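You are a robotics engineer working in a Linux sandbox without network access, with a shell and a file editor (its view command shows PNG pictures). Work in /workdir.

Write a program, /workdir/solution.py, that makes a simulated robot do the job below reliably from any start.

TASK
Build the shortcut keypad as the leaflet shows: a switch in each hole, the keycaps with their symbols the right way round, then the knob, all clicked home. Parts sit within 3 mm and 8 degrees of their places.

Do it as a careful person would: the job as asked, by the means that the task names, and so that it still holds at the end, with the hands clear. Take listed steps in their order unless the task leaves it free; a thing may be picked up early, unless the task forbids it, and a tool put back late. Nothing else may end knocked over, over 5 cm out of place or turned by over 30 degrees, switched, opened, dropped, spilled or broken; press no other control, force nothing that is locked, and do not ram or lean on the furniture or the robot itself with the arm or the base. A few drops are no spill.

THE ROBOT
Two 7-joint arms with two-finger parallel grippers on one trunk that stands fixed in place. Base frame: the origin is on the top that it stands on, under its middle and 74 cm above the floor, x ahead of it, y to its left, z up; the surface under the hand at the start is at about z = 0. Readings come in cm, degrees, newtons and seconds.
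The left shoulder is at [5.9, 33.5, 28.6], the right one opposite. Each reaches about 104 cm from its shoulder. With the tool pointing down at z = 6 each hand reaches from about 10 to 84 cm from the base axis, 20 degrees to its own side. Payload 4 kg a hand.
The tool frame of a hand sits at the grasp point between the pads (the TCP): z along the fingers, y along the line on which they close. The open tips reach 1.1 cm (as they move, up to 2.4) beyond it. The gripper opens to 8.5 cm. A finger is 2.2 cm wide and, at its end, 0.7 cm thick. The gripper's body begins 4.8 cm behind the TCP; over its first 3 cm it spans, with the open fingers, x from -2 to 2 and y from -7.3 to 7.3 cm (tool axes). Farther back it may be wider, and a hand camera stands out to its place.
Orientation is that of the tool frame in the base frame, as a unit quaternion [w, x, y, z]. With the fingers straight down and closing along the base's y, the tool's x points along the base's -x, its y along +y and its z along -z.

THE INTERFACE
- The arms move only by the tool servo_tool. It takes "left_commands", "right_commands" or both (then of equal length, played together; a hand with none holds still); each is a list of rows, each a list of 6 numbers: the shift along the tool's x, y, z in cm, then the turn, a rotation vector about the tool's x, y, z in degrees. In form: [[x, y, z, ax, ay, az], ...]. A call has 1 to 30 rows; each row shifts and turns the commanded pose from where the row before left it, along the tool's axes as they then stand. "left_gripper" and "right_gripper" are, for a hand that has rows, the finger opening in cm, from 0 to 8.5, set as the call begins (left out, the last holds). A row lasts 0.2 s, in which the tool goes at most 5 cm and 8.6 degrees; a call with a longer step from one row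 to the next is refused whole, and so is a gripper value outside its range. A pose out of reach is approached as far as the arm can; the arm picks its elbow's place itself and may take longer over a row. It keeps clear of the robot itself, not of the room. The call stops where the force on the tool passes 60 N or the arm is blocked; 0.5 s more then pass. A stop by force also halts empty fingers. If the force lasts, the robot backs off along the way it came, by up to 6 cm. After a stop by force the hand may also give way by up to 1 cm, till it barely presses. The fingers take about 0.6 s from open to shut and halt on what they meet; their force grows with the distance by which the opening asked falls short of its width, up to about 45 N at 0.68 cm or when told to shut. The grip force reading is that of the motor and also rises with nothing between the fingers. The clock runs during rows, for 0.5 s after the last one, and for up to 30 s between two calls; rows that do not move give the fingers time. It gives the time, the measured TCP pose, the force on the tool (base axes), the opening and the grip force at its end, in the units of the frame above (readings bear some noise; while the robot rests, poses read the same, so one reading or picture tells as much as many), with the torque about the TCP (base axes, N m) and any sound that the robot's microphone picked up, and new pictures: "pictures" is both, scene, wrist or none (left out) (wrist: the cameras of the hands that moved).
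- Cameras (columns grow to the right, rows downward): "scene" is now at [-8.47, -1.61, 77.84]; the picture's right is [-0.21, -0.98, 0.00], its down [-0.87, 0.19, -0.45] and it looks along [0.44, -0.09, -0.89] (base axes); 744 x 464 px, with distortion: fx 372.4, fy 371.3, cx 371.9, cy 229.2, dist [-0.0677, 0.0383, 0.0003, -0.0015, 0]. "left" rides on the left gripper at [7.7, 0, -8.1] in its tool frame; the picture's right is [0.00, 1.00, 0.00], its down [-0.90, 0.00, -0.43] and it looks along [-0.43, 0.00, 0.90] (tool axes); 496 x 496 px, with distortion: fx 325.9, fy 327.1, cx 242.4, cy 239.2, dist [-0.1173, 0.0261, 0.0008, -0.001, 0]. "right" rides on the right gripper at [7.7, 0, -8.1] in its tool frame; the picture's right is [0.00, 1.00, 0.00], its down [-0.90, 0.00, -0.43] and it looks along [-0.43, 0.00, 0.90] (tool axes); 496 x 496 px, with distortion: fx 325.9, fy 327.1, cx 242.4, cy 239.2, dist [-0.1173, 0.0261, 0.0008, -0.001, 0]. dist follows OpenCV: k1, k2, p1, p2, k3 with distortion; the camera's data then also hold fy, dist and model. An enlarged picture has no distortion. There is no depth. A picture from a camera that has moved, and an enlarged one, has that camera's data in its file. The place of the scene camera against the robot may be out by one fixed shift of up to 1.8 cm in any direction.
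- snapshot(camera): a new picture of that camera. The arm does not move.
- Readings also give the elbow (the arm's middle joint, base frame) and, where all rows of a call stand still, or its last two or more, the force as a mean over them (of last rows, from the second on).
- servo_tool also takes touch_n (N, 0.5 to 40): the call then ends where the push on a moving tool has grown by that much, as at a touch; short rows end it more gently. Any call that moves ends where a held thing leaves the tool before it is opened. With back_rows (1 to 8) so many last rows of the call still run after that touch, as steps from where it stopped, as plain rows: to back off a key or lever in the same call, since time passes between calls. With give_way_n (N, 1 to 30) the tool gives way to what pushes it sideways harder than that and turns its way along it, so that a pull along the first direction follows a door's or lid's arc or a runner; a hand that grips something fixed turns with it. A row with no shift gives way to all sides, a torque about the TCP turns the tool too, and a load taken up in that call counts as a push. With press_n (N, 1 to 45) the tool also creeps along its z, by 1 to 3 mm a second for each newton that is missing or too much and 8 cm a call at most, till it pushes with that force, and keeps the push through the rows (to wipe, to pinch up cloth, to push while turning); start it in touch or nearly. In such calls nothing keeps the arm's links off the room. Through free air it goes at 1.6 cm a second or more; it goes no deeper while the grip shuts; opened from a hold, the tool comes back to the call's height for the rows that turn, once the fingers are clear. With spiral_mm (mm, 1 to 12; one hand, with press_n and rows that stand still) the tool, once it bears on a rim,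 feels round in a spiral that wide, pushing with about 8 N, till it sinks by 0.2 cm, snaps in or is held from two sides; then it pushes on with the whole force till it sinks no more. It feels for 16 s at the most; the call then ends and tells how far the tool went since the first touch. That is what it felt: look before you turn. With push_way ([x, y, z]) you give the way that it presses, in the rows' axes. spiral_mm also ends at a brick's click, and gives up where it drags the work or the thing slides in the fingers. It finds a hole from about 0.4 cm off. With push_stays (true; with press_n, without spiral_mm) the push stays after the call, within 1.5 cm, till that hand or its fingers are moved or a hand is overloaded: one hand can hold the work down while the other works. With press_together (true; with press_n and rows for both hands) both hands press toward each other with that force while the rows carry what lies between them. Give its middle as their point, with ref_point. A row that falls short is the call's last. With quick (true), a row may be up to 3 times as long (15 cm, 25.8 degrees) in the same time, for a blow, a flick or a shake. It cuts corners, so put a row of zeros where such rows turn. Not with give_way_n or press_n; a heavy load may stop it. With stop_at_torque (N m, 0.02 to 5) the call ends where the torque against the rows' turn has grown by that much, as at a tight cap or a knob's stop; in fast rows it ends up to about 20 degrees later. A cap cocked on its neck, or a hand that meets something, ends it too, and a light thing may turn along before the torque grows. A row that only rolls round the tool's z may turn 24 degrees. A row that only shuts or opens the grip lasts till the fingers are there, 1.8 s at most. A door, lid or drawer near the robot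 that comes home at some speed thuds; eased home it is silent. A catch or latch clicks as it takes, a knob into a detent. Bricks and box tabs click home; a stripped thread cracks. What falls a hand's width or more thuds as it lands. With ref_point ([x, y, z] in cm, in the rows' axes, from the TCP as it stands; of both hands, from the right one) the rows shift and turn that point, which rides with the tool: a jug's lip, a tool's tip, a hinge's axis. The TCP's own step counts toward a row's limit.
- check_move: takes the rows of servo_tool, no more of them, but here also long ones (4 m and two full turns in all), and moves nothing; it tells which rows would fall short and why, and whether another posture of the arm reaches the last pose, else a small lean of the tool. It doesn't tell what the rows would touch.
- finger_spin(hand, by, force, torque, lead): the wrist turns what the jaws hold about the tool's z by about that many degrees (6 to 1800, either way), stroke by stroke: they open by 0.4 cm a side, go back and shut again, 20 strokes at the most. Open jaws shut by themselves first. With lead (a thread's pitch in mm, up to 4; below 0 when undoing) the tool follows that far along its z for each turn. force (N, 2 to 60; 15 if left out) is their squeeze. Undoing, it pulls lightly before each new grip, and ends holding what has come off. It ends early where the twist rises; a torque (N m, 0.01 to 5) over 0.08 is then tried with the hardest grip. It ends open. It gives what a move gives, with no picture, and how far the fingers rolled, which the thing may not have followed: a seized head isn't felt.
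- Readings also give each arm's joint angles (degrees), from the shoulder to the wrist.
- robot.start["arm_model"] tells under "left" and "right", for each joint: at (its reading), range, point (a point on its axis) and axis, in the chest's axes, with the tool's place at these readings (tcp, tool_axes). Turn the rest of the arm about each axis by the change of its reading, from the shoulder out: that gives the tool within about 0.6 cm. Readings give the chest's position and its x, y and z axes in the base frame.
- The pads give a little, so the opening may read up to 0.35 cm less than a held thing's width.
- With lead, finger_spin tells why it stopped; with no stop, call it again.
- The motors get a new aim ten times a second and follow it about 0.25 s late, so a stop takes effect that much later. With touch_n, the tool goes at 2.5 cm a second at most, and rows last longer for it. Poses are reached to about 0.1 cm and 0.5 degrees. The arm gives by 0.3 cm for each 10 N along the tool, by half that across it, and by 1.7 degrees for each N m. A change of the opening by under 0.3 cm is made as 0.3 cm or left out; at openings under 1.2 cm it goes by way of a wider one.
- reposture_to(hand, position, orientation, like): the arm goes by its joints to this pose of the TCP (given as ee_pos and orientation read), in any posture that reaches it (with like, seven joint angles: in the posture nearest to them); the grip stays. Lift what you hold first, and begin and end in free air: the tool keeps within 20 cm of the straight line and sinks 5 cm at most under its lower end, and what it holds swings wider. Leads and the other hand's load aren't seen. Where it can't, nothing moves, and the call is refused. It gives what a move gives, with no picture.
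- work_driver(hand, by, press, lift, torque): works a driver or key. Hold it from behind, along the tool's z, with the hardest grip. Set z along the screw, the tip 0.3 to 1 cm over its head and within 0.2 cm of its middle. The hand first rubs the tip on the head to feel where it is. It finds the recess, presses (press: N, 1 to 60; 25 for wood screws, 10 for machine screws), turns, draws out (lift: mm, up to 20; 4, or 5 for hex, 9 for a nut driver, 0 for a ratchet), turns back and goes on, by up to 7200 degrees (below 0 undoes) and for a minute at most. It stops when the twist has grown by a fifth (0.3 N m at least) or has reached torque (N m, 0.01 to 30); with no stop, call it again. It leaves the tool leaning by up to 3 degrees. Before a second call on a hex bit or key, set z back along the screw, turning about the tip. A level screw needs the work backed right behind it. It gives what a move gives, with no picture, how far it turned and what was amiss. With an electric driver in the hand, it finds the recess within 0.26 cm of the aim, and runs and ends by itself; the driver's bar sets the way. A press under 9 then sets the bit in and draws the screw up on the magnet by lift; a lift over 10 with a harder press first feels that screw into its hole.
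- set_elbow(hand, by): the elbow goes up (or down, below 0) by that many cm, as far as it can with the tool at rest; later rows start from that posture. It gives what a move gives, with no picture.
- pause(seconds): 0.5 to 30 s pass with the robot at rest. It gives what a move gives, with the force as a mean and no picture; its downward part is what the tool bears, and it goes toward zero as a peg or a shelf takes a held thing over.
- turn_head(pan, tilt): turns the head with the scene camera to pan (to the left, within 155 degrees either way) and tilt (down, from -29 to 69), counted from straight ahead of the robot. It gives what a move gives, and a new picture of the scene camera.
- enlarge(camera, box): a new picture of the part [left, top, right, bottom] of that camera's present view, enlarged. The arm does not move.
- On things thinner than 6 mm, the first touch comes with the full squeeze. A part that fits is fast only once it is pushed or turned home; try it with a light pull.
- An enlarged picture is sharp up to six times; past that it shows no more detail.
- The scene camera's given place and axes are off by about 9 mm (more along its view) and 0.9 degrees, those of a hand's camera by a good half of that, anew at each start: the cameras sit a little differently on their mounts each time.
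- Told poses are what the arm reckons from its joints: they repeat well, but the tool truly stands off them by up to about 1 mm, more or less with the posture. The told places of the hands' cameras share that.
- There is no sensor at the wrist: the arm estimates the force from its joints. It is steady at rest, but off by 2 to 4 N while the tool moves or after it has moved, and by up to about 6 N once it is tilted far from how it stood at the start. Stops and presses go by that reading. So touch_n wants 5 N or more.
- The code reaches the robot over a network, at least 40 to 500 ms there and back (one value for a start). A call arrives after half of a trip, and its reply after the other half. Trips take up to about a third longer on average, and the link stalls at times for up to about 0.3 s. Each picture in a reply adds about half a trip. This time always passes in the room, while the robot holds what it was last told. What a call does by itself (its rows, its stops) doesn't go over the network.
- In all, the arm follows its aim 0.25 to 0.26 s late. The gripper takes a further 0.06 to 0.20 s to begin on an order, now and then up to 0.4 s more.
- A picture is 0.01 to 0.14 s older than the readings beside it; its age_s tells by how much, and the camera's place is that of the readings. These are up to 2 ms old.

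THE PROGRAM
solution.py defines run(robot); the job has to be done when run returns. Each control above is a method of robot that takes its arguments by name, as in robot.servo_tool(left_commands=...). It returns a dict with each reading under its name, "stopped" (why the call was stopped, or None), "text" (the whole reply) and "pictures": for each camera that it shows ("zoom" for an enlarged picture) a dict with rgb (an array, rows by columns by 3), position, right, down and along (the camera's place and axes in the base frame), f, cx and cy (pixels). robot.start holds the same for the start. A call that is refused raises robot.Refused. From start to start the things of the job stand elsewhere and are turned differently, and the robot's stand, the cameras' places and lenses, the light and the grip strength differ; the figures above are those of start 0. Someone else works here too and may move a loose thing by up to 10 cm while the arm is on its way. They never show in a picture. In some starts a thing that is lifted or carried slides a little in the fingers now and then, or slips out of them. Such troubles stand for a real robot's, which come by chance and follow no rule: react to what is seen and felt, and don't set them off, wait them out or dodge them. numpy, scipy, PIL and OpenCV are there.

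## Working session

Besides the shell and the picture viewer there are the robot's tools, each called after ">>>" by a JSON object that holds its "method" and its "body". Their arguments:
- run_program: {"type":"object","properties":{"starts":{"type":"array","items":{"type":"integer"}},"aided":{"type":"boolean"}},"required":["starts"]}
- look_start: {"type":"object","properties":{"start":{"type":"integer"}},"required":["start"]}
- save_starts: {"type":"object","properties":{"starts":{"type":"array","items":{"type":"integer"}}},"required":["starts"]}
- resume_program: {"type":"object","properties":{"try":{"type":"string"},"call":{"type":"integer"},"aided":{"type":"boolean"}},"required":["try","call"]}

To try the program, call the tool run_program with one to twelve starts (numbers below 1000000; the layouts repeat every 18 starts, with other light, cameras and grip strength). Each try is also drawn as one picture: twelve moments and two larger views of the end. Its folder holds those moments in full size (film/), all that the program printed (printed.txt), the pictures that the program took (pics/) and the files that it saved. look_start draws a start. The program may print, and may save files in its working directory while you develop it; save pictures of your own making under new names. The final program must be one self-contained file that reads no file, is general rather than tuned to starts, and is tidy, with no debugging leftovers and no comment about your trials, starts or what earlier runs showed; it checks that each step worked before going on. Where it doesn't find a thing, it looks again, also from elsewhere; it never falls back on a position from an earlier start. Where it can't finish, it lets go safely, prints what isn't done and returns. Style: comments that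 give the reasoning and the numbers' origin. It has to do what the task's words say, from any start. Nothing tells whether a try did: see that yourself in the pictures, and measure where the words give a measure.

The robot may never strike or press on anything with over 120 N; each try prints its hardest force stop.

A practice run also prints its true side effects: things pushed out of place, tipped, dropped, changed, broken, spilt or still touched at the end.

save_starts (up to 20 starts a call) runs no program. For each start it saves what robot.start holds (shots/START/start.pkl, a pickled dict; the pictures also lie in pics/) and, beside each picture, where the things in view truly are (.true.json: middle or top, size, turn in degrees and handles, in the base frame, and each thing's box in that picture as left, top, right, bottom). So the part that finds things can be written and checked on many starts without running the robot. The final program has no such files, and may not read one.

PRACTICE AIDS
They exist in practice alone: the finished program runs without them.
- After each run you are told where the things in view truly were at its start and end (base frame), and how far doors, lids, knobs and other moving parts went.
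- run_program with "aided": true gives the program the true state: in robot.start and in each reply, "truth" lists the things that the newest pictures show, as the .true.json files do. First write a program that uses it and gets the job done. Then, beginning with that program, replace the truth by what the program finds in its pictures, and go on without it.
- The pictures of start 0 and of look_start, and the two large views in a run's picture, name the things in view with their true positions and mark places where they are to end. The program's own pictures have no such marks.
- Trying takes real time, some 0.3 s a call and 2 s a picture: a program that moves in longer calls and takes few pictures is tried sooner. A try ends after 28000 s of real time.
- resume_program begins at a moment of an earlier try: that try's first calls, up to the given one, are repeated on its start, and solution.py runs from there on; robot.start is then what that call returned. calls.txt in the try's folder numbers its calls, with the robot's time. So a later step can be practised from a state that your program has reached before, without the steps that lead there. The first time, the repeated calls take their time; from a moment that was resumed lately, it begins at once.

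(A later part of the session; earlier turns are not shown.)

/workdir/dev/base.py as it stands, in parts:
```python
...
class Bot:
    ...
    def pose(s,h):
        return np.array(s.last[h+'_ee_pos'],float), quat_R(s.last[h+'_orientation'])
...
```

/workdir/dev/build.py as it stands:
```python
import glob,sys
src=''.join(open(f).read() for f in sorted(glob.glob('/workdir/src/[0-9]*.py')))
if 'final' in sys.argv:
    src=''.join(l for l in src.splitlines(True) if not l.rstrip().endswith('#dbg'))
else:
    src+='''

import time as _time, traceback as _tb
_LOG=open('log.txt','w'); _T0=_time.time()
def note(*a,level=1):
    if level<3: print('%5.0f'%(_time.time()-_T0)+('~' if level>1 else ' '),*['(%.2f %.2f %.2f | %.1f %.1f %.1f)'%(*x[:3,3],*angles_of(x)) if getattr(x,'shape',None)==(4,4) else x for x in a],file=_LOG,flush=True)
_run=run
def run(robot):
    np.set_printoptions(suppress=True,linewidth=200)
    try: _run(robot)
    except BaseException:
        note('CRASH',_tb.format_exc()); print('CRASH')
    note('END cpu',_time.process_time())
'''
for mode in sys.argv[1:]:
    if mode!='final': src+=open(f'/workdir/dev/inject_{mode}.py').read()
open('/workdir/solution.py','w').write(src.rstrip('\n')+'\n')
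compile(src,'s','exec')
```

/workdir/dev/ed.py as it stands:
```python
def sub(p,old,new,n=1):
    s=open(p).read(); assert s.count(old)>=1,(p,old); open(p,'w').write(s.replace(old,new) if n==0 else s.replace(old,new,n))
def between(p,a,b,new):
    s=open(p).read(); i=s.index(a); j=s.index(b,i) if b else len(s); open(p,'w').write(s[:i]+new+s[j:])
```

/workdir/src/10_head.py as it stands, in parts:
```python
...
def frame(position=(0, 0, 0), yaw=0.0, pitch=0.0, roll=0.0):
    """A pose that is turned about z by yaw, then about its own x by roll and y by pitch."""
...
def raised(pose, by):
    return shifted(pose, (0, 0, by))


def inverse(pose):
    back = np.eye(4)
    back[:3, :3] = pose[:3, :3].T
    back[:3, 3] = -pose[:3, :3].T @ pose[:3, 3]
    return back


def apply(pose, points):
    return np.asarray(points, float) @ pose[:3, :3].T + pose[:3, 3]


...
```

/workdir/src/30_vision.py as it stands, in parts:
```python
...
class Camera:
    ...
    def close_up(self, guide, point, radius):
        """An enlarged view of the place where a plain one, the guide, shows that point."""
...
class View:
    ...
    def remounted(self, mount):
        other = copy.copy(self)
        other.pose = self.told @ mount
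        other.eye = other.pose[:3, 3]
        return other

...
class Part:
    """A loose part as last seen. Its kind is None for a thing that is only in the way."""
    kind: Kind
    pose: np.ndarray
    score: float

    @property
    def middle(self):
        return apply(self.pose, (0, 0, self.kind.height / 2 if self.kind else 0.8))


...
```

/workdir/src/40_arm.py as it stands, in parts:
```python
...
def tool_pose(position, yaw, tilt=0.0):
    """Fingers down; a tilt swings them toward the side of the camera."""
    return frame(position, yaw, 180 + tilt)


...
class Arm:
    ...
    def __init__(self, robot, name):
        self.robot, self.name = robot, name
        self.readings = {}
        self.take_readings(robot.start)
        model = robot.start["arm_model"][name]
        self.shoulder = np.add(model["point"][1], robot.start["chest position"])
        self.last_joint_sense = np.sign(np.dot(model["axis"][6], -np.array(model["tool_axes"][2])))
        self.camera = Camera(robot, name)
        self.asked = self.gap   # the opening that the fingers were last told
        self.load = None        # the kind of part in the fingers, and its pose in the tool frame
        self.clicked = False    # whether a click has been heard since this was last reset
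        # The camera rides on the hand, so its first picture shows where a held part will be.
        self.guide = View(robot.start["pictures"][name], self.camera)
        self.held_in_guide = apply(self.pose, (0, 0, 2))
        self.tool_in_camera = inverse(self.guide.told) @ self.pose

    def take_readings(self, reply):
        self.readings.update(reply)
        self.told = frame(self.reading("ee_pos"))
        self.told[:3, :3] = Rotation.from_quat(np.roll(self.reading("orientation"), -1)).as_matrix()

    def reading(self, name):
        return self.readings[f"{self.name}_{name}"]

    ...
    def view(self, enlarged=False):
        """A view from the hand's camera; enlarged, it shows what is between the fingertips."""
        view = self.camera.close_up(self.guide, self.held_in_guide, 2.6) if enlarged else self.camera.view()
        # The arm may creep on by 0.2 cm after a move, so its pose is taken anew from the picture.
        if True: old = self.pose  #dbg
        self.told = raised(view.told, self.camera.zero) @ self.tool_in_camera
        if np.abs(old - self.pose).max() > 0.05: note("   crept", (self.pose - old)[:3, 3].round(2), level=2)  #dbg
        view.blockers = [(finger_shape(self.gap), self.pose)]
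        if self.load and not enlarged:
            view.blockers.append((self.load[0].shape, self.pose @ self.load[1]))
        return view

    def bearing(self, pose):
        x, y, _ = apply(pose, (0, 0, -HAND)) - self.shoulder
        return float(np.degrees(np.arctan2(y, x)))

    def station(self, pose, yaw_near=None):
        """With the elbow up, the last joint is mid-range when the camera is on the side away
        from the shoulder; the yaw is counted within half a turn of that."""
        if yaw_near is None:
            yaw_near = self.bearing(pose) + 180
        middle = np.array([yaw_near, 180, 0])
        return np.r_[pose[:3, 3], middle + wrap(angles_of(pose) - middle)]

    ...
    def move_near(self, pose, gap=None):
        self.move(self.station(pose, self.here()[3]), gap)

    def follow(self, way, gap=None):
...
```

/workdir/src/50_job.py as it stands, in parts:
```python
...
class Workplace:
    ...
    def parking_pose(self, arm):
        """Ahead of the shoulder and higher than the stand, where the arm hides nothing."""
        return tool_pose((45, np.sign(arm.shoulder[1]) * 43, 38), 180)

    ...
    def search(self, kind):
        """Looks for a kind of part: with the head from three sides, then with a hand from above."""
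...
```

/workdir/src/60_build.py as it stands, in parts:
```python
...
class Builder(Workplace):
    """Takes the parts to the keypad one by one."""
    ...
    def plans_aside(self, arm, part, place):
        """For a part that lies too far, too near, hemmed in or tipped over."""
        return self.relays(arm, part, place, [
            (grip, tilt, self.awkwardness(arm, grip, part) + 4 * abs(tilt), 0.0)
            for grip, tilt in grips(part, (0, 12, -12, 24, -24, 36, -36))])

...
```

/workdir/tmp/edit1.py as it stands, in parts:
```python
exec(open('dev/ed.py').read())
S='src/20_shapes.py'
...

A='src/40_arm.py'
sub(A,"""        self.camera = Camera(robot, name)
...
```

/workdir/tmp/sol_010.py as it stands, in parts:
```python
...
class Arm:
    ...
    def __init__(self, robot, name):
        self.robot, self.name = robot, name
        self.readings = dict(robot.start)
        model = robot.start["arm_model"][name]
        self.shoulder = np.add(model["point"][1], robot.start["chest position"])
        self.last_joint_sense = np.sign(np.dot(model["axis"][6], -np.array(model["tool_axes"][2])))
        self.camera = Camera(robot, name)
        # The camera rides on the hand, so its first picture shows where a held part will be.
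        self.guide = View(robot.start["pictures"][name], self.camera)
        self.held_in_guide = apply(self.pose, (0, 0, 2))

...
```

```bash
cd /workdir && cat > tmp/c.py <<'EOF'
import re,sys,numpy as np
np.set_printoptions(suppress=True,precision=2,linewidth=200)
for run in sys.argv[1:]:
    print(run); out=[]
    for l in open(run+'/log.txt'):
        if m:=re.search(r'travel (\w+) \((.*?)\|(.*?)\)',l): arm=m[1]; p=np.array(m[2].split(),float); yaw=float(m[3].split()[0]); first=True
        if (m:=re.search(r'crept \[(.*?)\]',l)):
            d=np.array(m[1].split(),float); c,s=np.cos(np.radians(yaw)),np.sin(np.radians(yaw))
            out.append((arm,round(yaw),p.round().astype(int).tolist(),d,np.array([-(c*d[0]+s*d[1]),-s*d[0]+c*d[1]]),first)); first=False
    for o in sorted(out,key=lambda o:o[:2])[::4]: print(*o)
EOF
python tmp/c.py runs/018_start9 runs/018_start11
```

```text
runs/018_start9
left -174 [41, -15, 8] [ 0.04 -0.21 -0.01] [0.02 0.21] True
left 66 [42, 3, 9] [-0.08 -0.1  -0.  ] [0.12 0.03] True
left 96 [37, -10, 9] [-0.07 -0.15  0.01] [0.14 0.09] True
left 112 [21, -3, 8] [-0.05 -0.18 -0.02] [0.15 0.11] True
left 130 [21, 1, 7] [-0.02 -0.2  -0.01] [0.14 0.15] True
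left 131 [19, -3, 7] [-0.01 -0.22 -0.03] [0.16 0.15] True
left 131 [20, 3, 7] [-0.04 -0.21 -0.01] [0.13 0.17] True
left 132 [25, -6, 7] [-0.02 -0.19 -0.02] [0.13 0.14] True
left 132 [17, -2, 7] [ 0.   -0.19 -0.03] [0.14 0.13] True
left 133 [21, -2, 7] [-0.02 -0.2  -0.02] [0.13 0.15] True
left 134 [20, 0, 7] [ 0.   -0.22 -0.03] [0.16 0.15] True
left 151 [17, -20, 8] [-0.03 -0.23  0.03] [0.09 0.22] True
right -162 [41, -9, 8] [ 0.19  0.14 -0.  ] [ 0.22 -0.07] True
right -78 [17, -9, 17] [ 0.04  0.12 -0.05] [0.11 0.06] True
right -49 [18, 0, 7] [-0.01  0.1  -0.02] [0.08 0.06] False
right -49 [21, -4, 7] [-0.03  0.11 -0.02] [0.1  0.05] False
right 131 [22, -5, 7] [ 0.22  0.03 -0.06] [ 0.12 -0.19] True
right 132 [22, 26, 9] [ 0.23 -0.02 -0.03] [ 0.17 -0.16] True
runs/018_start11
left -179 [17, -27, 9] [-0.22  0.18  0.01] [-0.22 -0.18] True
left -167 [18, 0, 8] [-0.27  0.13 -0.01] [-0.23 -0.19] True
left -6 [25, -3, 7] [-0.09 -0.01 -0.05] [ 0.09 -0.02] False
left 89 [19, -33, 8] [-0.06  0.24 -0.06] [-0.24  0.06] True
left 116 [21, 1, 19] [-0.08  0.21  0.03] [-0.22 -0.02] True
left 163 [15, -18, 9] [-0.19  0.17  0.03] [-0.23 -0.11] True
left 172 [22, 2, 7] [-0.24  0.14  0.02] [-0.26 -0.1 ] True
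left 174 [22, -2, 7] [-0.23  0.17  0.03] [-0.25 -0.15] True
left 175 [25, 1, 7] [-0.28  0.16  0.04] [-0.29 -0.14] False
left 176 [20, -2, 7] [-0.24  0.13  0.01] [-0.25 -0.12] False
left 176 [21, -2, 7] [-0.22  0.14  0.09] [-0.23 -0.13] True
left 177 [25, -2, 7] [-0.29  0.16  0.03] [-0.3  -0.15] False
left 177 [18, -2, 7] [-0.24  0.16 -0.01] [-0.25 -0.15] False
right -152 [21, -4, 17] [ 0.02 -0.22  0.05] [-0.09  0.2 ] True
right -72 [16, -5, 17] [ 0.07 -0.07  0.01] [-0.09  0.05] True
right 174 [20, 1, 7] [-0.02 -0.19  0.03] [0.   0.19] True
```

```bash
cd /workdir && cat > dev/inject_probe.py <<'EOF'

def run(robot):
    np.set_printoptions(suppress=True,precision=3,linewidth=200)
    b=Builder(robot)
    for arm in b.arms:
        arm.move_near(raised(arm.pose, 38 - arm.pose[2, 3]))
        arm.follow([arm.station(b.parking_pose(arm))])
    for arm in b.arms:
        s=np.sign(arm.shoulder[1])
        for p,w in (((40,20*s,38),0),((40,20*s,38),90),((40,20*s,38),-90),((22,-2*s,12),0),((22,-2*s,12),100),((22,-2*s,12),-100),((30,10*s,12),0)):
            yaw=arm.bearing(tool_pose(p,0))+180+w
            arm.follow([arm.station(tool_pose(p,yaw))],3.0)
            a=np.array(arm.reading('ee_pos')); q=arm.reading('orientation')
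            for i in range(3):
                r=robot.snapshot(camera=arm.name) if i!=1 else robot.enlarge(camera=arm.name,box=[100,100,200,200])
                if i==0 and w==0 and p[0]==40: note(list(r))
                pic=r['pictures'][arm.name if i!=1 else 'zoom']
                R=np.column_stack([pic[k] for k in('right','down','along')])
                note('P',arm.name,i,a.tolist(),r.get(arm.name+'_ee_pos'),np.array(pic['position']).tolist(),R.ravel().tolist(),q)
            r=robot.pause(seconds=0.5); note('Q',r[arm.name+'_ee_pos'])
        arm.follow([arm.station(b.parking_pose(arm))])
EOF
python dev/build.py probe
```

```text
(no output)
```

>>> {"method": "run_program", "body": {"starts": [11], "aided": true}}

```text
start 11: the program ran to its end; ended at 96 s after 77 calls; force stops 0; side effects: none; picture: runs/019_start11/film.png
truly, at the start (base frame, cm): shortcut keypad middle [20.1, 0.2, 1.5], turned 178.0 degrees; key mechanism middle [15.2, -18.5, 0.8], turned -106.0 degrees; key mechanism middle [3.6, 25.4, 0.8], turned -87.0 degrees; key mechanism middle [29.0, 8.2, 0.8], turned -104.0 degrees; key mechanism middle [26.7, 18.5, 0.8], turned -6.0 degrees; key mechanism middle [21.8, 18.1, 0.8], turned -42.0 degrees; key mechanism middle [14.8, 24.1, 0.8], turned -24.0 degrees; key mechanism middle [42.1, 23.2, 0.8], turned -102.0 degrees; key mechanism middle [38.2, 16.5, 0.8], turned 175.0 degrees; key mechanism middle [28.2, 13.9, 0.8], turned 77.0 degrees; red keycap middle [15.6, -27.4, 0.6], turned -89.0 degrees; green keycap middle [21.9, -23.7, 0.6], turned -7.0 degrees; yellow keycap middle [42.5, -17.7, 0.6], turned -49.0 degrees; black keycap middle [23.9, -9.6, 0.6], turned -82.0 degrees; blue keycap middle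 [32.2, -11.9, 0.6], turned 15.0 degrees; white keycap middle [45.1, -23.8, 0.6], turned 120.0 degrees
truly, at the end (base frame, cm): shortcut keypad middle [20.1, 0.2, 1.5], turned 178.0 degrees; key mechanism middle [15.2, -18.5, 0.8], turned -106.0 degrees; key mechanism middle [3.6, 25.4, 0.8], turned -87.0 degrees; key mechanism middle [29.0, 8.2, 0.8], turned -104.0 degrees; key mechanism middle [26.7, 18.5, 0.8], turned -6.0 degrees; key mechanism middle [21.8, 18.1, 0.8], turned -42.0 degrees; key mechanism middle [14.8, 24.1, 0.8], turned -24.0 degrees; key mechanism middle [42.1, 23.2, 0.8], turned -102.0 degrees; key mechanism middle [38.2, 16.5, 0.8], turned 175.0 degrees; key mechanism middle [28.2, 13.9, 0.8], turned 77.0 degrees; red keycap middle [15.6, -27.4, 0.6], turned -89.0 degrees; green keycap middle [21.9, -23.7, 0.6], turned -7.0 degrees; yellow keycap middle [42.5, -17.7, 0.6], turned -49.0 degrees; black keycap middle [23.9, -9.6, 0.6], turned -82.0 degrees; blue keycap middle [32.2, -11.9, 0.6], turned 15.0 degrees; white keycap middle [45.1, -23.8, 0.6], turned 120.0 degrees
```

```bash
cd /workdir && head -1 runs/019_start11/log.txt | cut -c1-600; cat > tmp/c.py <<'EOF'
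import re,numpy as np
from scipy.spatial.transform import Rotation
np.set_printoptions(suppress=True,precision=2,linewidth=200)
D={'left':[],'right':[]}
for l in open('runs/019_start11/log.txt'):
    if ' P ' in l:
        w=l.split(None,4); L=eval('['+re.sub(r'(\]|None) ',r'\1,',w[4].strip())+']'); D[w[2]].append((int(w[3]),*L))
    if ' Q ' in l: D[w[2]][-1]+= (eval(l.split(None,2)[2]),)
for h,d in D.items():
    A=[];y=[]
    for e in d[2::3]:
        R=np.reshape(e[4],(3,3)); A.append(np.hstack([R,np.eye(3)])); y.append(np.array(e[3])-e[-1])
    x=np.linalg.lstsq(np.vstack(A),np.concatenate(y),rcond=1e-3)[0]; print(h,x)
    for i in range(0,len(d),3):
        e=d[i+2]; R=np.reshape(e[4],(3,3))
        print(np.array(e[1]).round(),'ee drift',np.array(e[-1])-e[1],'snap ee',d[i][2],'cam drift',np.array(e[3])-d[i][3],'res',np.array(e[3])-e[-1]-R@x[:3]-x[3:])
EOF
python tmp/c.py
```

```text
   11  ['stopped', 'text', 'taken', 'truth', 'pictures']
left [  0.    -3.56 -10.39  -0.13   0.08   0.26]
[40. 20. 38.] ee drift [0.01 0.05 0.  ] snap ee None cam drift [0.   0.01 0.  ] res [-0.01 -0.01  0.01]
[40. 20. 38.] ee drift [0.01 0.   0.  ] snap ee None cam drift [0. 0. 0.] res [-0.02  0.01  0.01]
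[40. 20. 38.] ee drift [ 0.    0.   -0.01] snap ee None cam drift [ 0.    0.   -0.01] res [-0.01 -0.01  0.02]
[22. -2. 12.] ee drift [ 0.04  0.   -0.02] snap ee None cam drift [ 0.    0.01 -0.01] res [ 0.01 -0.01  0.01]
[22. -2. 12.] ee drift [0.   0.01 0.01] snap ee None cam drift [0.   0.01 0.  ] res [ 0.02  0.01 -0.03]
[22. -2. 12.] ee drift [ 0.   -0.01  0.  ] snap ee None cam drift [ 0.01 -0.01  0.01] res [ 0.03  0.   -0.02]
[30. 10. 12.] ee drift [ 0.   -0.01  0.01] snap ee None cam drift [-0.01 -0.01  0.01] res [-0.01  0.01  0.  ]
right [  0.02  -2.45 -12.72  -0.04  -0.09  -2.22]
[ 40. -20.  38.] ee drift [ 0.01 -0.03  0.  ] snap ee None cam drift [ 0.   -0.02  0.01] res [-0.02  0.01  0.01]
[ 40. -20.  38.] ee drift [0.   0.01 0.  ] snap ee None cam drift [0.   0.01 0.  ] res [ 0.   -0.   -0.02]
[ 40. -20.  38.] ee drift [ 0.   -0.01  0.  ] snap ee None cam drift [ 0.01  0.   -0.01] res [ 0.01  0.01 -0.02]
[22.  2. 12.] ee drift [ 0.03 -0.01  0.03] snap ee None cam drift [ 0.02 -0.01  0.01] res [-0.02  0.02  0.  ]
[22.  2. 12.] ee drift [ 0.   -0.02 -0.01] snap ee None cam drift [ 0.01 -0.01  0.  ] res [ 0.   -0.01  0.02]
[22.  2. 12.] ee drift [0.02 0.01 0.01] snap ee None cam drift [0.01 0.01 0.01] res [-0.01 -0.02  0.01]
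[ 30. -10.  12.] ee drift [-0.01  0.01 -0.02] snap ee None cam drift [ 0.01  0.01 -0.01] res [ 0.04 -0.    0.01]
```

```bash
cd /workdir && cat > tmp/e.py <<'EOF'
exec(open('dev/ed.py').read())
A='src/40_arm.py'
sub(A,'''        self.readings = {}
        self.take_readings(robot.start)
''','''        self.readings = dict(robot.start)
''')
between(A,'        self.tool_in_camera =','    @property\n    def gap','''        self.tcp_in_camera = apply(inverse(self.guide.told), self.pose[:3, 3])

    def reading(self, name):
        return self.readings[f"{self.name}_{name}"]

    @property
    def pose(self):
        pose = raised(frame(self.reading("ee_pos")), -self.camera.zero)
        pose[:3, :3] = Rotation.from_quat(np.roll(self.reading("orientation"), -1)).as_matrix()
        return pose

''')
sub(A,'self.take_readings(','self.readings.update(',0)
between(A,'        view = self.camera.close_up(self.guide','        view.blockers = [(finger','''        self.readings.update(self.robot.pause(seconds=0.5))     # the arm settles after a move
        view = self.camera.close_up(self.guide, self.held_in_guide, 2.6) if enlarged else self.camera.view()
        # The told places of camera and tool differ by a shift of about 0.1 cm that does not turn
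        # with the hand, so the camera's place is reckoned from the tool's.
        view.told[:3, 3] = self.pose[:3, 3] - view.told[:3, :3] @ self.tcp_in_camera
        view = view.remounted(self.camera.mount)
''')
EOF
python tmp/e.py; sed -n 38,85p src/40_arm.py; grep -n "remounted" -A5 src/30_vision.py | head -8; python dev/build.py; awk '/=== step 10/,/=== step 11/' runs/018_start8/log.txt | grep -v "~" | cut -c1-200 | head; awk '/=== step 9/,/=== step 10/' runs/018_start9/log.txt | grep -v "~" | cut -c1-200 | head -12;  awk '/=== step 9/,/=== step 10/' runs/018_start11/log.txt | grep -v "~" | cut -c1-200 | head -12
```

```text
    """One arm with its hand and camera. Its heights count from the bench once it has felt it."""

    def __init__(self, robot, name):
        self.robot, self.name = robot, name
        self.readings = dict(robot.start)
        model = robot.start["arm_model"][name]
        self.shoulder = np.add(model["point"][1], robot.start["chest position"])
        self.last_joint_sense = np.sign(np.dot(model["axis"][6], -np.array(model["tool_axes"][2])))
        self.camera = Camera(robot, name)
        self.asked = self.gap   # the opening that the fingers were last told
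        self.load = None        # the kind of part in the fingers, and its pose in the tool frame
        self.clicked = False    # whether a click has been heard since this was last reset
        # The camera rides on the hand, so its first picture shows where a held part will be.
        self.guide = View(robot.start["pictures"][name], self.camera)
        self.held_in_guide = apply(self.pose, (0, 0, 2))
        self.tcp_in_camera = apply(inverse(self.guide.told), self.pose[:3, 3])

    def reading(self, name):
        return self.readings[f"{self.name}_{name}"]

    @property
    def pose(self):
        pose = raised(frame(self.reading("ee_pos")), -self.camera.zero)
        pose[:3, :3] = Rotation.from_quat(np.roll(self.reading("orientation"), -1)).as_matrix()
        return pose

    @property
    def gap(self):
        return self.reading("finger_gap")

    @property
    def holding(self):
        return self.gap > self.asked + 0.15

    def view(self, enlarged=False):
        """A view from the hand's camera; enlarged, it shows what is between the fingertips."""
        self.readings.update(self.robot.pause(seconds=0.5))     # the arm settles after a move
        view = self.camera.close_up(self.guide, self.held_in_guide, 2.6) if enlarged else self.camera.view()
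        # The told places of camera and tool differ by a shift of about 0.1 cm that does not turn
        # with the hand, so the camera's place is reckoned from the tool's.
        view.told[:3, 3] = self.pose[:3, 3] - view.told[:3, :3] @ self.tcp_in_camera
        view = view.remounted(self.camera.mount)
        view.blockers = [(finger_shape(self.gap), self.pose)]
        if self.load and not enlarged:
            view.blockers.append((self.load[0].shape, self.pose @ self.load[1]))
        return view

    def bearing(self, pose):
44:    def remounted(self, mount):
45-        other = copy.copy(self)
46-        other.pose = self.told @ mount
47-        other.eye = other.pose[:3, 3]
48-        return other
49-
--
340:        sightings = [(view.remounted(camera.mount), placed(change)) for view, _ in sightings]
  836  === step 10 green keycap
  845    no plan by plans_home 1 1
  969    no plan by plans_aside 840 21
 1113    no plan by plans_to_pinch 920 23
 1204  plan right green keycap (11.81 -28.81 0.00 | -82.3 -0.0 -0.0) grip (13.11 -28.46 2.67 | -165.0 145.0 0.0) to (9.65 -4.63 2.67 | -106.6 145.0 0.0) pinch 2.01 1505 barred 13
 1211    seen [('gre', [11.7, -28.8], 0.71)] [(0.38, 0.91, [0.82, 0.77, 0.73, 0.77])]
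 1211    no plan by plans_home 0 0
 1217    no plan by plans_aside 80 2
 1217    no plan by plans_to_pinch 0 0
 1219  plan right green keycap (11.75 -28.77 -0.00 | -82.2 -0.0 -0.0) grip (13.04 -28.42 2.67 | -165.0 145.0 0.0) to (9.65 -4.63 2.67 | -106.6 145.0 0.0) pinch 2.01 1505 barred 0
  887  === step 9 red keycap
  890  plan left red keycap (17.68 -26.97 0.00 | 49.5 0.0 0.0) grip (17.68 -26.97 2.42 | 139.5 180.0 0.0) to (19.91 2.83 4.67 | 130.6 180.0 -0.0) home 4 barred 0
  896    seen [('ora', [28.3, -21.8], 0.91), ('red', [17.5, -26.9], 0.93), ('bla', [17.2, -20.5], 0.78)] [(0.82, 0.99, [0.98])]
  896  plan left red keycap (17.54 -26.91 0.00 | 48.2 -0.0 0.0) grip (17.54 -26.91 2.42 | 138.2 180.0 0.0) to (19.91 2.83 4.67 | 130.6 180.0 -0.0) home 4 barred 0
  901    bench 0.05
  903    gripped (17.51 -26.79 2.43 | 138.1 179.7 -0.1) 1.48 0.1 [1.1, -2.2, 0.0]
  903  TROUBLE Trouble('the fingers did not get the red keycap')
  908  plan left red keycap (21.04 -22.54 0.00 | 40.3 -0.0 0.0) grip (21.04 -22.54 2.42 | 130.3 180.0 0.0) to (19.91 2.83 4.67 | 130.6 180.0 -0.0) home 0 barred 0
  911    seen [('ora', [28.3, -21.8], 0.91), ('red', [21.0, -22.5], 0.94), ('blu', [15.9, -15.6], 0.91), ('pur', [26.0, -15.2], 0.93), ('bla', [17.1, -20.4], 0.93)] [(0.88, 0.97, [0.98])]
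  912  plan left red keycap (21.01 -22.50 0.00 | 40.5 0.0 0.0) grip (21.01 -22.50 2.42 | 130.5 180.0 0.0) to (19.91 2.83 4.67 | 130.6 180.0 -0.0) home 0 barred 0
  917    bench 0.03
  919    gripped (20.98 -22.45 2.43 | 130.6 -179.8 0.1) 1.8 19.4 [0.9, -1.7, 1.0]
  978  === step 9 red keycap
  983     elbow 4.8 1.2 [-0.13  0.07  0.26 -0.23  0.12  0.34]
  996    no plan by plans_home 6 3
 1011  plan left red keycap (15.51 -27.33 0.00 | 1.2 0.0 -0.0) grip (15.66 -27.33 2.64 | -178.8 168.0 0.0) to (14.19 -8.88 2.64 | 173.8 168.0 0.0) aside 52 barred 3
 1018    seen [('red', [19.0, -36.0], 0.93), ('gre', [21.7, -23.5], 0.87)] []
 1018    no plan by plans_home 0 0
 1018    no plan by plans_aside 0 0
 1018    no plan by plans_to_pinch 0 0
 1018    no plan by plans_to_reach 0 0
 1018  TROUBLE Trouble('the red keycap does not lie as expected')
 1038    no plan by plans_home 8 4
 1047  plan left red keycap (19.02 -36.04 0.00 | -0.7 0.0 -0.0) grip (19.03 -35.63 2.71 | 89.3 -156.0 0.0) to (14.08 -8.46 2.71 | 83.8 -156.0 0.0) aside 99 barred 2
```

```bash
cd /workdir && awk '/=== step 10/,/no plan by plans_to_pinch/' runs/018_start8/log.txt | grep "check" | sed -E 's/^ *[0-9]+~ *check //' | awk '{print}' | sed -E 's/^(left|right) .*\[([^]]*)\], \[([^]]*)\]\] +row.*\(row [0-9]+: ([^;]*);([^;]*).*/\1 | \3 | \4 \5/' | sort | uniq -c | sort -k2,2 -k1,1nr | cut -c1-150 | awk '$2=="right" || NR<6' | head -30
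```

```text
      4 left | 12, -28, 3, 98, 216 | the arm would meet the robot's body  short by 1.9 cm and 0.0 degrees
      4 left | 12, -29, 3, 188, 156 | the arm would meet the robot's body  short by 1.1 cm and 0.0 degrees
      4 left | 13, -29, 3, 188, 144 | the arm would meet the robot's body  short by 0.9 cm and 0.0 degrees
      4 left | 24, -18, 3, 253, 156 | the arm would meet the robot's body  short by 1.1 cm and 0.0 degrees
      4 left | 25, -17, 3, 253, 144 | the arm would meet the robot's body  short by 0.9 cm and 0.0 degrees
      4 right | 13, -29, 3, 188, 144 | the arm would meet the robot's body  short by 0.9 cm and 0.0 degrees
      4 right | 19, 7, 3, 253, 144 | the arm would meet the robot's body  short by 0.9 cm and 0.0 degrees
```

```bash
cd /workdir && sed -i 's/grips(part, (0, 12, -12, 24, -24, 36, -36))/grips(part, (0, 12, -12, 24, -24, 33, -33, 40, -40, 48))/' src/60_build.py && python dev/build.py
```

```text
(no output)
```

>>> {"method": "run_program", "body": {"starts": [13,14,15,16,17,29]}}

```text
start 13: the program ran to its end; ended at 1051 s after 745 calls; force stops 0; side effects: none; picture: runs/020_start13/film.png
truly, at the start (base frame, cm): shortcut keypad middle [48.2, -16.2, 1.5], turned 84.0 degrees; key mechanism middle [36.9, -1.7, 0.8], turned -177.0 degrees; key mechanism middle [38.2, -7.4, 0.8], turned -69.0 degrees; key mechanism middle [30.5, 4.5, 0.8], turned 128.0 degrees; key mechanism middle [49.0, -1.6, 0.8], turned -56.0 degrees; key mechanism middle [27.9, 11.4, 0.8], turned 12.0 degrees; key mechanism middle [44.3, 1.6, 0.8], turned 5.0 degrees; key mechanism middle [56.8, -17.7, 0.8], turned -120.0 degrees; key mechanism middle [22.7, 9.1, 0.8], turned 74.0 degrees; key mechanism middle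 [31.3, 11.6, 0.8], turned -170.0 degrees; red keycap middle [70.4, 5.4, 0.6], turned 123.0 degrees; green keycap middle [69.5, -13.4, 0.6], turned 179.0 degrees; yellow keycap middle [55.0, -3.4, 0.6], turned -83.0 degrees; black keycap middle [64.5, -15.0, 0.6], turned -61.0 degrees; blue keycap middle [60.9, -4.0, 0.6], turned -21.0 degrees; white keycap middle [69.5, -1.6, 0.6], turned -159.0 degrees
truly, at the end (base frame, cm): shortcut keypad middle [47.3, -16.0, 1.5], turned 83.0 degrees; key mechanism middle [45.6, -15.8, 1.9], turned 173.0 degrees; key mechanism middle [45.9, -13.4, 1.9], turned -97.0 degrees; key mechanism middle [48.4, -21.0, 1.9], turned -97.0 degrees; key mechanism middle [48.7, -18.6, 1.9], turned -7.0 degrees; key mechanism middle [45.3, -18.2, 1.9], turned -7.0 degrees; key mechanism middle [45.1, -20.6, 1.9], turned -97.0 degrees; key mechanism middle [46.2, -11.0, 1.9], turned 173.0 degrees; red keycap middle [45.1, -20.6, 2.9], turned 84.0 degrees; green keycap middle [45.3, -18.2, 2.9], turned 83.0 degrees; yellow keycap middle [45.6, -15.8, 2.9], turned -97.0 degrees; black keycap middle [45.9, -13.4, 2.9], turned -97.0 degrees; blue keycap middle [46.2, -11.0, 2.9], turned 83.0 degrees; white keycap middle [48.4, -21.0, 2.9], turned -97.0 degrees; orange keycap middle [48.7, -18.6, 2.9], turned 83.0 degrees; purple keycap middle [49.0, -16.2, 2.9], turned -7.0 degrees

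start 14: the program ran to its end; ended at 907 s after 734 calls; force stops 0; side effects: none; picture: runs/020_start14/film.png
truly, at the start (base frame, cm): shortcut keypad middle [45.2, -5.6, 1.5], turned 92.0 degrees; key mechanism middle [36.0, -9.9, 0.8], turned -67.0 degrees; key mechanism middle [15.9, 2.5, 0.8], turned -91.0 degrees; key mechanism middle [13.6, -12.5, 0.8], turned 99.0 degrees; key mechanism middle [38.7, 10.4, 0.8], turned -73.0 degrees; key mechanism middle [37.1, -20.1, 0.8], turned -173.0 degrees; key mechanism middle [25.1, 8.2, 0.8], turned -28.0 degrees; key mechanism middle [55.8, 7.1, 0.8], turned 153.0 degrees; key mechanism middle [29.6, -5.0, 0.8], turned -168.0 degrees; key mechanism middle [39.3, 4.5, 0.8], turned 153.0 degrees; red keycap middle [75.4, 4.2, 0.6], turned 13.0 degrees; green keycap middle [67.6, -14.0, 0.6], turned -120.0 degrees; yellow keycap middle [69.9, -4.9, 0.6], turned 17.0 degrees; black keycap middle [54.8, -3.7, 0.6], turned 127.0 degrees; blue keycap middle [59.0, 0.6, 0.6], turned 13.0 degrees; white keycap middle [66.5, 4.1, 0.6], turned -172.0 degrees
truly, at the end (base frame, cm): shortcut keypad middle [45.2, -5.8, 1.5], turned 92.0 degrees; key mechanism middle [43.6, -8.2, 1.9], turned -88.0 degrees; key mechanism middle [43.4, -3.4, 1.9], turned -88.0 degrees; key mechanism middle [43.6, -10.6, 1.9], turned -178.0 degrees; key mechanism middle [47.0, -8.1, 1.9], turned -88.0 degrees; key mechanism middle [47.0, -10.5, 1.9], turned 92.0 degrees; key mechanism middle [43.5, -5.8, 1.9], turned -178.0 degrees; key mechanism middle [43.3, -1.0, 1.9], turned 92.0 degrees; red keycap middle [43.6, -10.6, 2.9], turned 2.0 degrees; green keycap middle [43.6, -8.2, 2.9], turned 92.0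 degrees; yellow keycap middle [43.5, -5.8, 2.9], turned 92.0 degrees; black keycap middle [43.4, -3.4, 2.9], turned 92.0 degrees; blue keycap middle [43.3, -1.0, 2.9], turned 92.0 degrees; white keycap middle [47.0, -10.5, 2.9], turned -88.0 degrees; orange keycap middle [47.0, -8.1, 2.9], turned 92.0 degrees; purple keycap middle [46.9, -5.7, 2.9], turned 2.0 degrees

start 15: the program ran to its end; ended at 1097 s after 750 calls; force stops 0; side effects: none; picture: runs/020_start15/film.png
truly, at the start (base frame, cm): shortcut keypad middle [50.0, -5.0, 1.5], turned 77.0 degrees; key mechanism middle [19.2, 1.6, 0.8], turned 81.0 degrees; key mechanism middle [26.2, -26.3, 0.8], turned -4.0 degrees; key mechanism middle [32.9, -2.9, 0.8], turned -31.0 degrees; key mechanism middle [41.8, 6.1, 0.8], turned -102.0 degrees; key mechanism middle [19.3, 5.8, 0.8], turned 104.0 degrees; key mechanism middle [30.8, 3.4, 0.8], turned -103.0 degrees; key mechanism middle [40.9, -18.8, 0.8], turned -124.0 degrees; key mechanism middle [22.7, -8.0, 0.8], turned 40.0 degrees; key mechanism middle [41.2, 16.8, 0.8], turned -173.0 degrees; red keycap middle [78.8, 3.0, 0.6], turned 77.0 degrees; green keycap middle [68.2, -18.9, 0.6], turned -39.0 degrees; yellow keycap middle [51.0, 14.0, 0.6], turned -172.0 degrees; black keycap middle [53.3, -18.0, 0.6], turned -20.0 degrees; blue keycap middle [61.9, -4.8, 0.6], turned -26.0 degrees; white keycap middle [66.3, 7.5, 0.6], turned -70.0 degrees
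truly, at the end (base frame, cm): shortcut keypad middle [50.0, -4.9, 1.5], turned 76.0 degrees; key mechanism middle [49.5, 0.2, 1.9], turned 76.0 degrees; key mechanism middle [52.2, -3.0, 1.9], turned -14.0 degrees; key mechanism middle [50.5, -10.0, 1.9], turned 76.0 degrees; key mechanism middle [47.2, -9.2, 1.9], turned -104.0 degrees; key mechanism middle [51.1, -7.6, 1.9], turned 76.0 degrees; key mechanism middle [51.7, -5.3, 1.9], turned 166.0 degrees; red keycap middle [47.2, -9.2, 2.9], turned 76.0 degrees; green keycap middle [47.8, -6.8, 2.9], turned 76.0 degrees; yellow keycap middle [48.4, -4.5, 2.9], turned -104.0 degrees; black keycap middle [48.9, -2.2, 2.9], turned -14.0 degrees; blue keycap middle [49.5, 0.2, 2.9], turned 77.0 degrees; white keycap middle [50.5, -10.0, 2.9], turned -104.0 degrees; orange keycap middle [51.1, -7.6, 2.9], turned 76.0 degrees; purple keycap middle [51.7, -5.3, 2.9], turned 166.0 degrees; teal keycap middle [52.2, -3.0, 2.9], turned 76.0 degrees

start 16: the program ran to its end; ended at 967 s after 722 calls; force stops 0; side effects: none; picture: runs/020_start16/film.png
truly, at the start (base frame, cm): shortcut keypad middle [43.4, -10.7, 1.5], turned 58.0 degrees; key mechanism middle [33.2, -9.0, 0.8], turned -30.0 degrees; key mechanism middle [32.5, -22.5, 0.8], turned -62.0 degrees; key mechanism middle [43.4, 1.8, 0.8], turned 46.0 degrees; key mechanism middle [12.1, 6.5, 0.8], turned -135.0 degrees; key mechanism middle [17.1, 7.3, 0.8], turned -146.0 degrees; key mechanism middle [28.1, -12.0, 0.8], turned -68.0 degrees; key mechanism middle [34.4, 6.1, 0.8], turned -1.0 degrees; key mechanism middle [27.7, 10.0, 0.8], turned 101.0 degrees; key mechanism middle [25.3, -4.2, 0.8], turned 164.0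 degrees; red keycap middle [68.7, 1.5, 0.6], turned 152.0 degrees; green keycap middle [66.9, -7.0, 0.6], turned 53.0 degrees; yellow keycap middle [62.7, 4.5, 0.6], turned 43.0 degrees; black keycap middle [59.3, -6.9, 0.6], turned -69.0 degrees; blue keycap middle [48.0, 3.7, 0.6], turned 7.0 degrees; white keycap middle [72.6, -1.8, 0.6], turned -106.0 degrees
truly, at the end (base frame, cm): shortcut keypad middle [43.2, -10.3, 1.5], turned 58.0 degrees; key mechanism middle [39.3, -13.5, 1.9], turned -32.0 degrees; key mechanism middle [43.4, -13.3, 1.9], turned -32.0 degrees; key mechanism middle [40.5, -11.5, 1.9], turned 58.0 degrees; key mechanism middle [42.2, -15.3, 1.9], turned -122.0 degrees; key mechanism middle [44.7, -11.2, 1.9], turned -122.0 degrees; key mechanism middle [44.3, -5.4, 1.9], turned -32.0 degrees; key mechanism middle [43.0, -7.4, 1.9], turned -32.0 degrees; key mechanism middle [45.9, -9.2, 1.9], turned 148.0 degrees; key mechanism middle [41.8, -9.4, 1.9], turned 148.0 degrees; red keycap middle [39.3, -13.5, 2.9], turned 148.0 degrees; green keycap middle [40.5, -11.5, 2.9], turned 59.0 degrees; yellow keycap middle [41.8, -9.4, 2.9], turned 58.0 degrees; black keycap middle [43.0, -7.4, 2.9], turned -32.0 degrees; blue keycap middle [44.3, -5.4, 2.9], turned 59.0 degrees; white keycap middle [42.2, -15.3, 2.9], turned -122.0 degrees

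start 17: the program ran to its end; ended at 1114 s after 786 calls; force stops 0; side effects: none; picture: runs/020_start17/film.png
truly, at the start (base frame, cm): shortcut keypad middle [46.0, -4.6, 1.5], turned -6.0 degrees; key mechanism middle [23.2, -9.8, 0.8], turned 105.0 degrees; key mechanism middle [57.9, 2.2, 0.8], turned 26.0 degrees; key mechanism middle [26.1, -5.5, 0.8], turned 79.0 degrees; key mechanism middle [31.7, 11.8, 0.8], turned 78.0 degrees; key mechanism middle [44.7, 9.6, 0.8], turned -175.0 degrees; key mechanism middle [15.2, 12.7, 0.8], turned 103.0 degrees; key mechanism middle [31.2, -3.1, 0.8], turned -159.0 degrees; key mechanism middle [46.8, -15.8, 0.8], turned 152.0 degrees; key mechanism middle [14.2, -2.5, 0.8], turned -170.0 degrees; red keycap middle [72.4, 3.4, 0.6], turned 106.0 degrees; green keycap middle [73.4, -14.3, 0.6], turned 146.0 degrees; yellow keycap middle [73.7, -4.5, 0.6], turned -78.0 degrees; black keycap middle [51.0, 6.5, 0.6], turned -141.0 degrees; blue keycap middle [58.4, -3.2, 0.6], turned 148.0 degrees; white keycap middle [77.7, -4.0, 0.6], turned 0.0 degrees
truly, at the end (base frame, cm): shortcut keypad middle [46.1, -4.6, 1.5], turned -6.0 degrees; key mechanism middle [41.1, -5.8, 1.9], turned 84.0 degrees; key mechanism middle [51.0, -3.4, 1.9], turned -6.0 degrees; key mechanism middle [43.8, -2.7, 1.9], turned 84.0 degrees; key mechanism middle [45.9, -6.3, 1.9], turned 84.0 degrees; key mechanism middle [41.5, -2.4, 1.9], turned 174.0 degrees; key mechanism middle [48.3, -6.6, 1.9], turned 84.0 degrees; key mechanism middle [48.6, -3.2, 1.9], turned 174.0 degrees; key mechanism middle [46.2, -2.9, 1.9], turned 174.0 degrees; key mechanism middle [43.5, -6.1, 1.9], turned 174.0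 degrees; red keycap middle [41.5, -2.4, 2.9], turned 84.0 degrees; green keycap middle [43.8, -2.7, 2.9], turned -6.0 degrees; yellow keycap middle [46.2, -2.9, 2.9], turned -6.0 degrees; black keycap middle [48.6, -3.2, 2.9], turned 174.0 degrees; blue keycap middle [51.0, -3.4, 2.9], turned -6.0 degrees; white keycap middle [41.1, -5.8, 2.9], turned -6.0 degrees

start 29: the program ran to its end; ended at 1189 s after 1363 calls; force stops 0; side effects: none; picture: runs/020_start29/film.png
truly, at the start (base frame, cm): shortcut keypad middle [20.1, 0.2, 1.5], turned 178.0 degrees; key mechanism middle [15.2, -18.5, 0.8], turned -106.0 degrees; key mechanism middle [3.6, 25.4, 0.8], turned -87.0 degrees; key mechanism middle [29.0, 8.2, 0.8], turned -104.0 degrees; key mechanism middle [26.7, 18.5, 0.8], turned -6.0 degrees; key mechanism middle [21.9, 18.0, 0.8], turned -42.0 degrees; key mechanism middle [14.8, 24.1, 0.8], turned -24.0 degrees; key mechanism middle [42.1, 23.1, 0.8], turned -102.0 degrees; key mechanism middle [38.2, 16.5, 0.8], turned 175.0 degrees; key mechanism middle [28.3, 13.8, 0.8], turned 77.0 degrees; red keycap middle [15.6, -27.5, 0.6], turned -89.0 degrees; green keycap middle [21.9, -23.7, 0.6], turned -7.0 degrees; yellow keycap middle [42.5, -17.7, 0.6], turned -49.0 degrees; black keycap middle [23.9, -9.6, 0.6], turned -82.0 degrees; blue keycap middle [32.2, -11.9, 0.6], turned 15.0 degrees; white keycap middle [45.1, -23.8, 0.6], turned 120.0 degrees
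truly, at the end (base frame, cm): shortcut keypad middle [15.9, 8.2, 1.5], turned 176.0 degrees; key mechanism middle [13.4, 6.7, 1.9], turned -94.0 degrees; key mechanism middle [13.6, 10.1, 1.9], turned -94.0 degrees; key mechanism middle [11.0, 6.8, 1.9], turned -4.0 degrees; key mechanism middle [16.0, 9.9, 1.9], turned -4.0 degrees; key mechanism middle [15.8, 6.5, 1.9], turned 86.0 degrees; red keycap middle [20.6, 6.2, 2.9], turned -94.0 degrees; green keycap middle [18.2, 6.4, 2.9], turned 176.0 degrees; yellow keycap middle [15.8, 6.5, 2.9], turned -4.0 degrees; black keycap middle [13.4, 6.7, 2.9], turned -94.0 degrees; blue keycap middle [11.0, 6.8, 2.9], turned 176.0 degrees; white keycap middle [20.8, 9.6, 2.9], turned 177.0 degrees; orange keycap middle [18.4, 9.7, 2.9], turned -4.0 degrees; purple keycap middle [16.0, 9.9, 2.9], turned 176.0 degrees; teal keycap middle [13.6, 10.1, 2.9], turned 176.0 degrees; volume knob middle [10.7, 10.3, 2.8], turned 105.0 degrees
```

```bash
cd /workdir && ls runs | tail -20 && cat runs/020*/printed.txt | cut -c1-200 | grep -v "^check" | head -50; python dev/stats.py runs/020* | cut -c1-250 | tail -40
```

```text
016_start4
016_start5
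016_start6
017_start1
017_start4
017_start7
017_start8
018_start10
018_start11
018_start12
018_start7
018_start8
018_start9
019_start11
020_start13
020_start14
020_start15
020_start16
020_start17
020_start29
runs/020_start13 {('swi', '22'): 9, ('key', '32'): 2, ('key', '22'): 7, ('kno', '22'): 1}
runs/020_start14 {('swi', '22'): 9, ('key', '22'): 9, ('kno', '22'): 1}
runs/020_start15 {('swi', '22'): 8, ('key', '22'): 8, ('key', '32'): 1, ('kno', '32'): 1}
runs/020_start16 {('swi', '22'): 9, ('key', '22'): 6, ('key', '32'): 3, ('kno', '32'): 1}
runs/020_start17 {('swi', '22'): 9, ('key', '22'): 8, ('key', '32'): 1, ('kno', '32'): 1}
runs/020_start29 {('swi', '22'): 8, ('key', '22'): 9, ('kno', '32'): 1}
      moved xyz, pitch, sup, kz, touch xyz, pressed z, home sup, like
switch 52
 mean [-0.033  0.01   0.045  0.054  0.904  0.01   0.001 -0.012  0.115 -0.007  0.952  0.938]
 std  [0.029 0.045 0.041 0.288 0.046 0.018 0.024 0.034 0.063 0.021 0.066 0.02 ]
 min  [-0.09 -0.11 -0.05 -0.5   0.81 -0.03 -0.05 -0.08  0.04 -0.05  0.76  0.9 ]
 max  [0.03 0.1  0.24 0.7  0.98 0.06 0.05 0.06 0.42 0.04 1.   0.96]
 touch+movedz 0.067 touch-movedz 0.082 with kz 0.069 touch-pressed 0.122 0.064
keycap 54
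 mean [ 0.001  0.014  0.011 -0.198  0.918  0.003  0.02   0.003  0.166  0.     0.956  0.951]
 std  [0.033 0.045 0.031 0.568 0.048 0.018 0.023 0.027 0.039 0.02  0.04  0.058]
 min  [-0.05 -0.09 -0.12 -1.6   0.81 -0.03 -0.03 -0.07  0.05 -0.06  0.86  0.67]
 max  [0.15 0.11 0.08 1.1  0.98 0.05 0.09 0.06 0.28 0.04 1.   0.99]
 touch+movedz 0.027 touch-movedz 0.066 with kz 0.025 touch-pressed 0.166 0.039
knob 6
 mean [-0.003  0.027  0.013  0.05   0.94   0.015  0.027  0.025  0.133  0.012  0.625  0.978]
 std  [0.027 0.047 0.027 0.236 0.015 0.022 0.017 0.014 0.02  0.027 0.063 0.009]
 min  [-0.06 -0.03 -0.02 -0.4   0.91 -0.02  0.   -0.    0.11 -0.02  0.53  0.97]
 max  [0.02 0.1  0.06 0.3  0.96 0.05 0.05 0.04 0.17 0.05 0.72 0.99]
 touch+movedz 0.038 touch-movedz 0.028 with kz 0.028 touch-pressed 0.122 0.013
```

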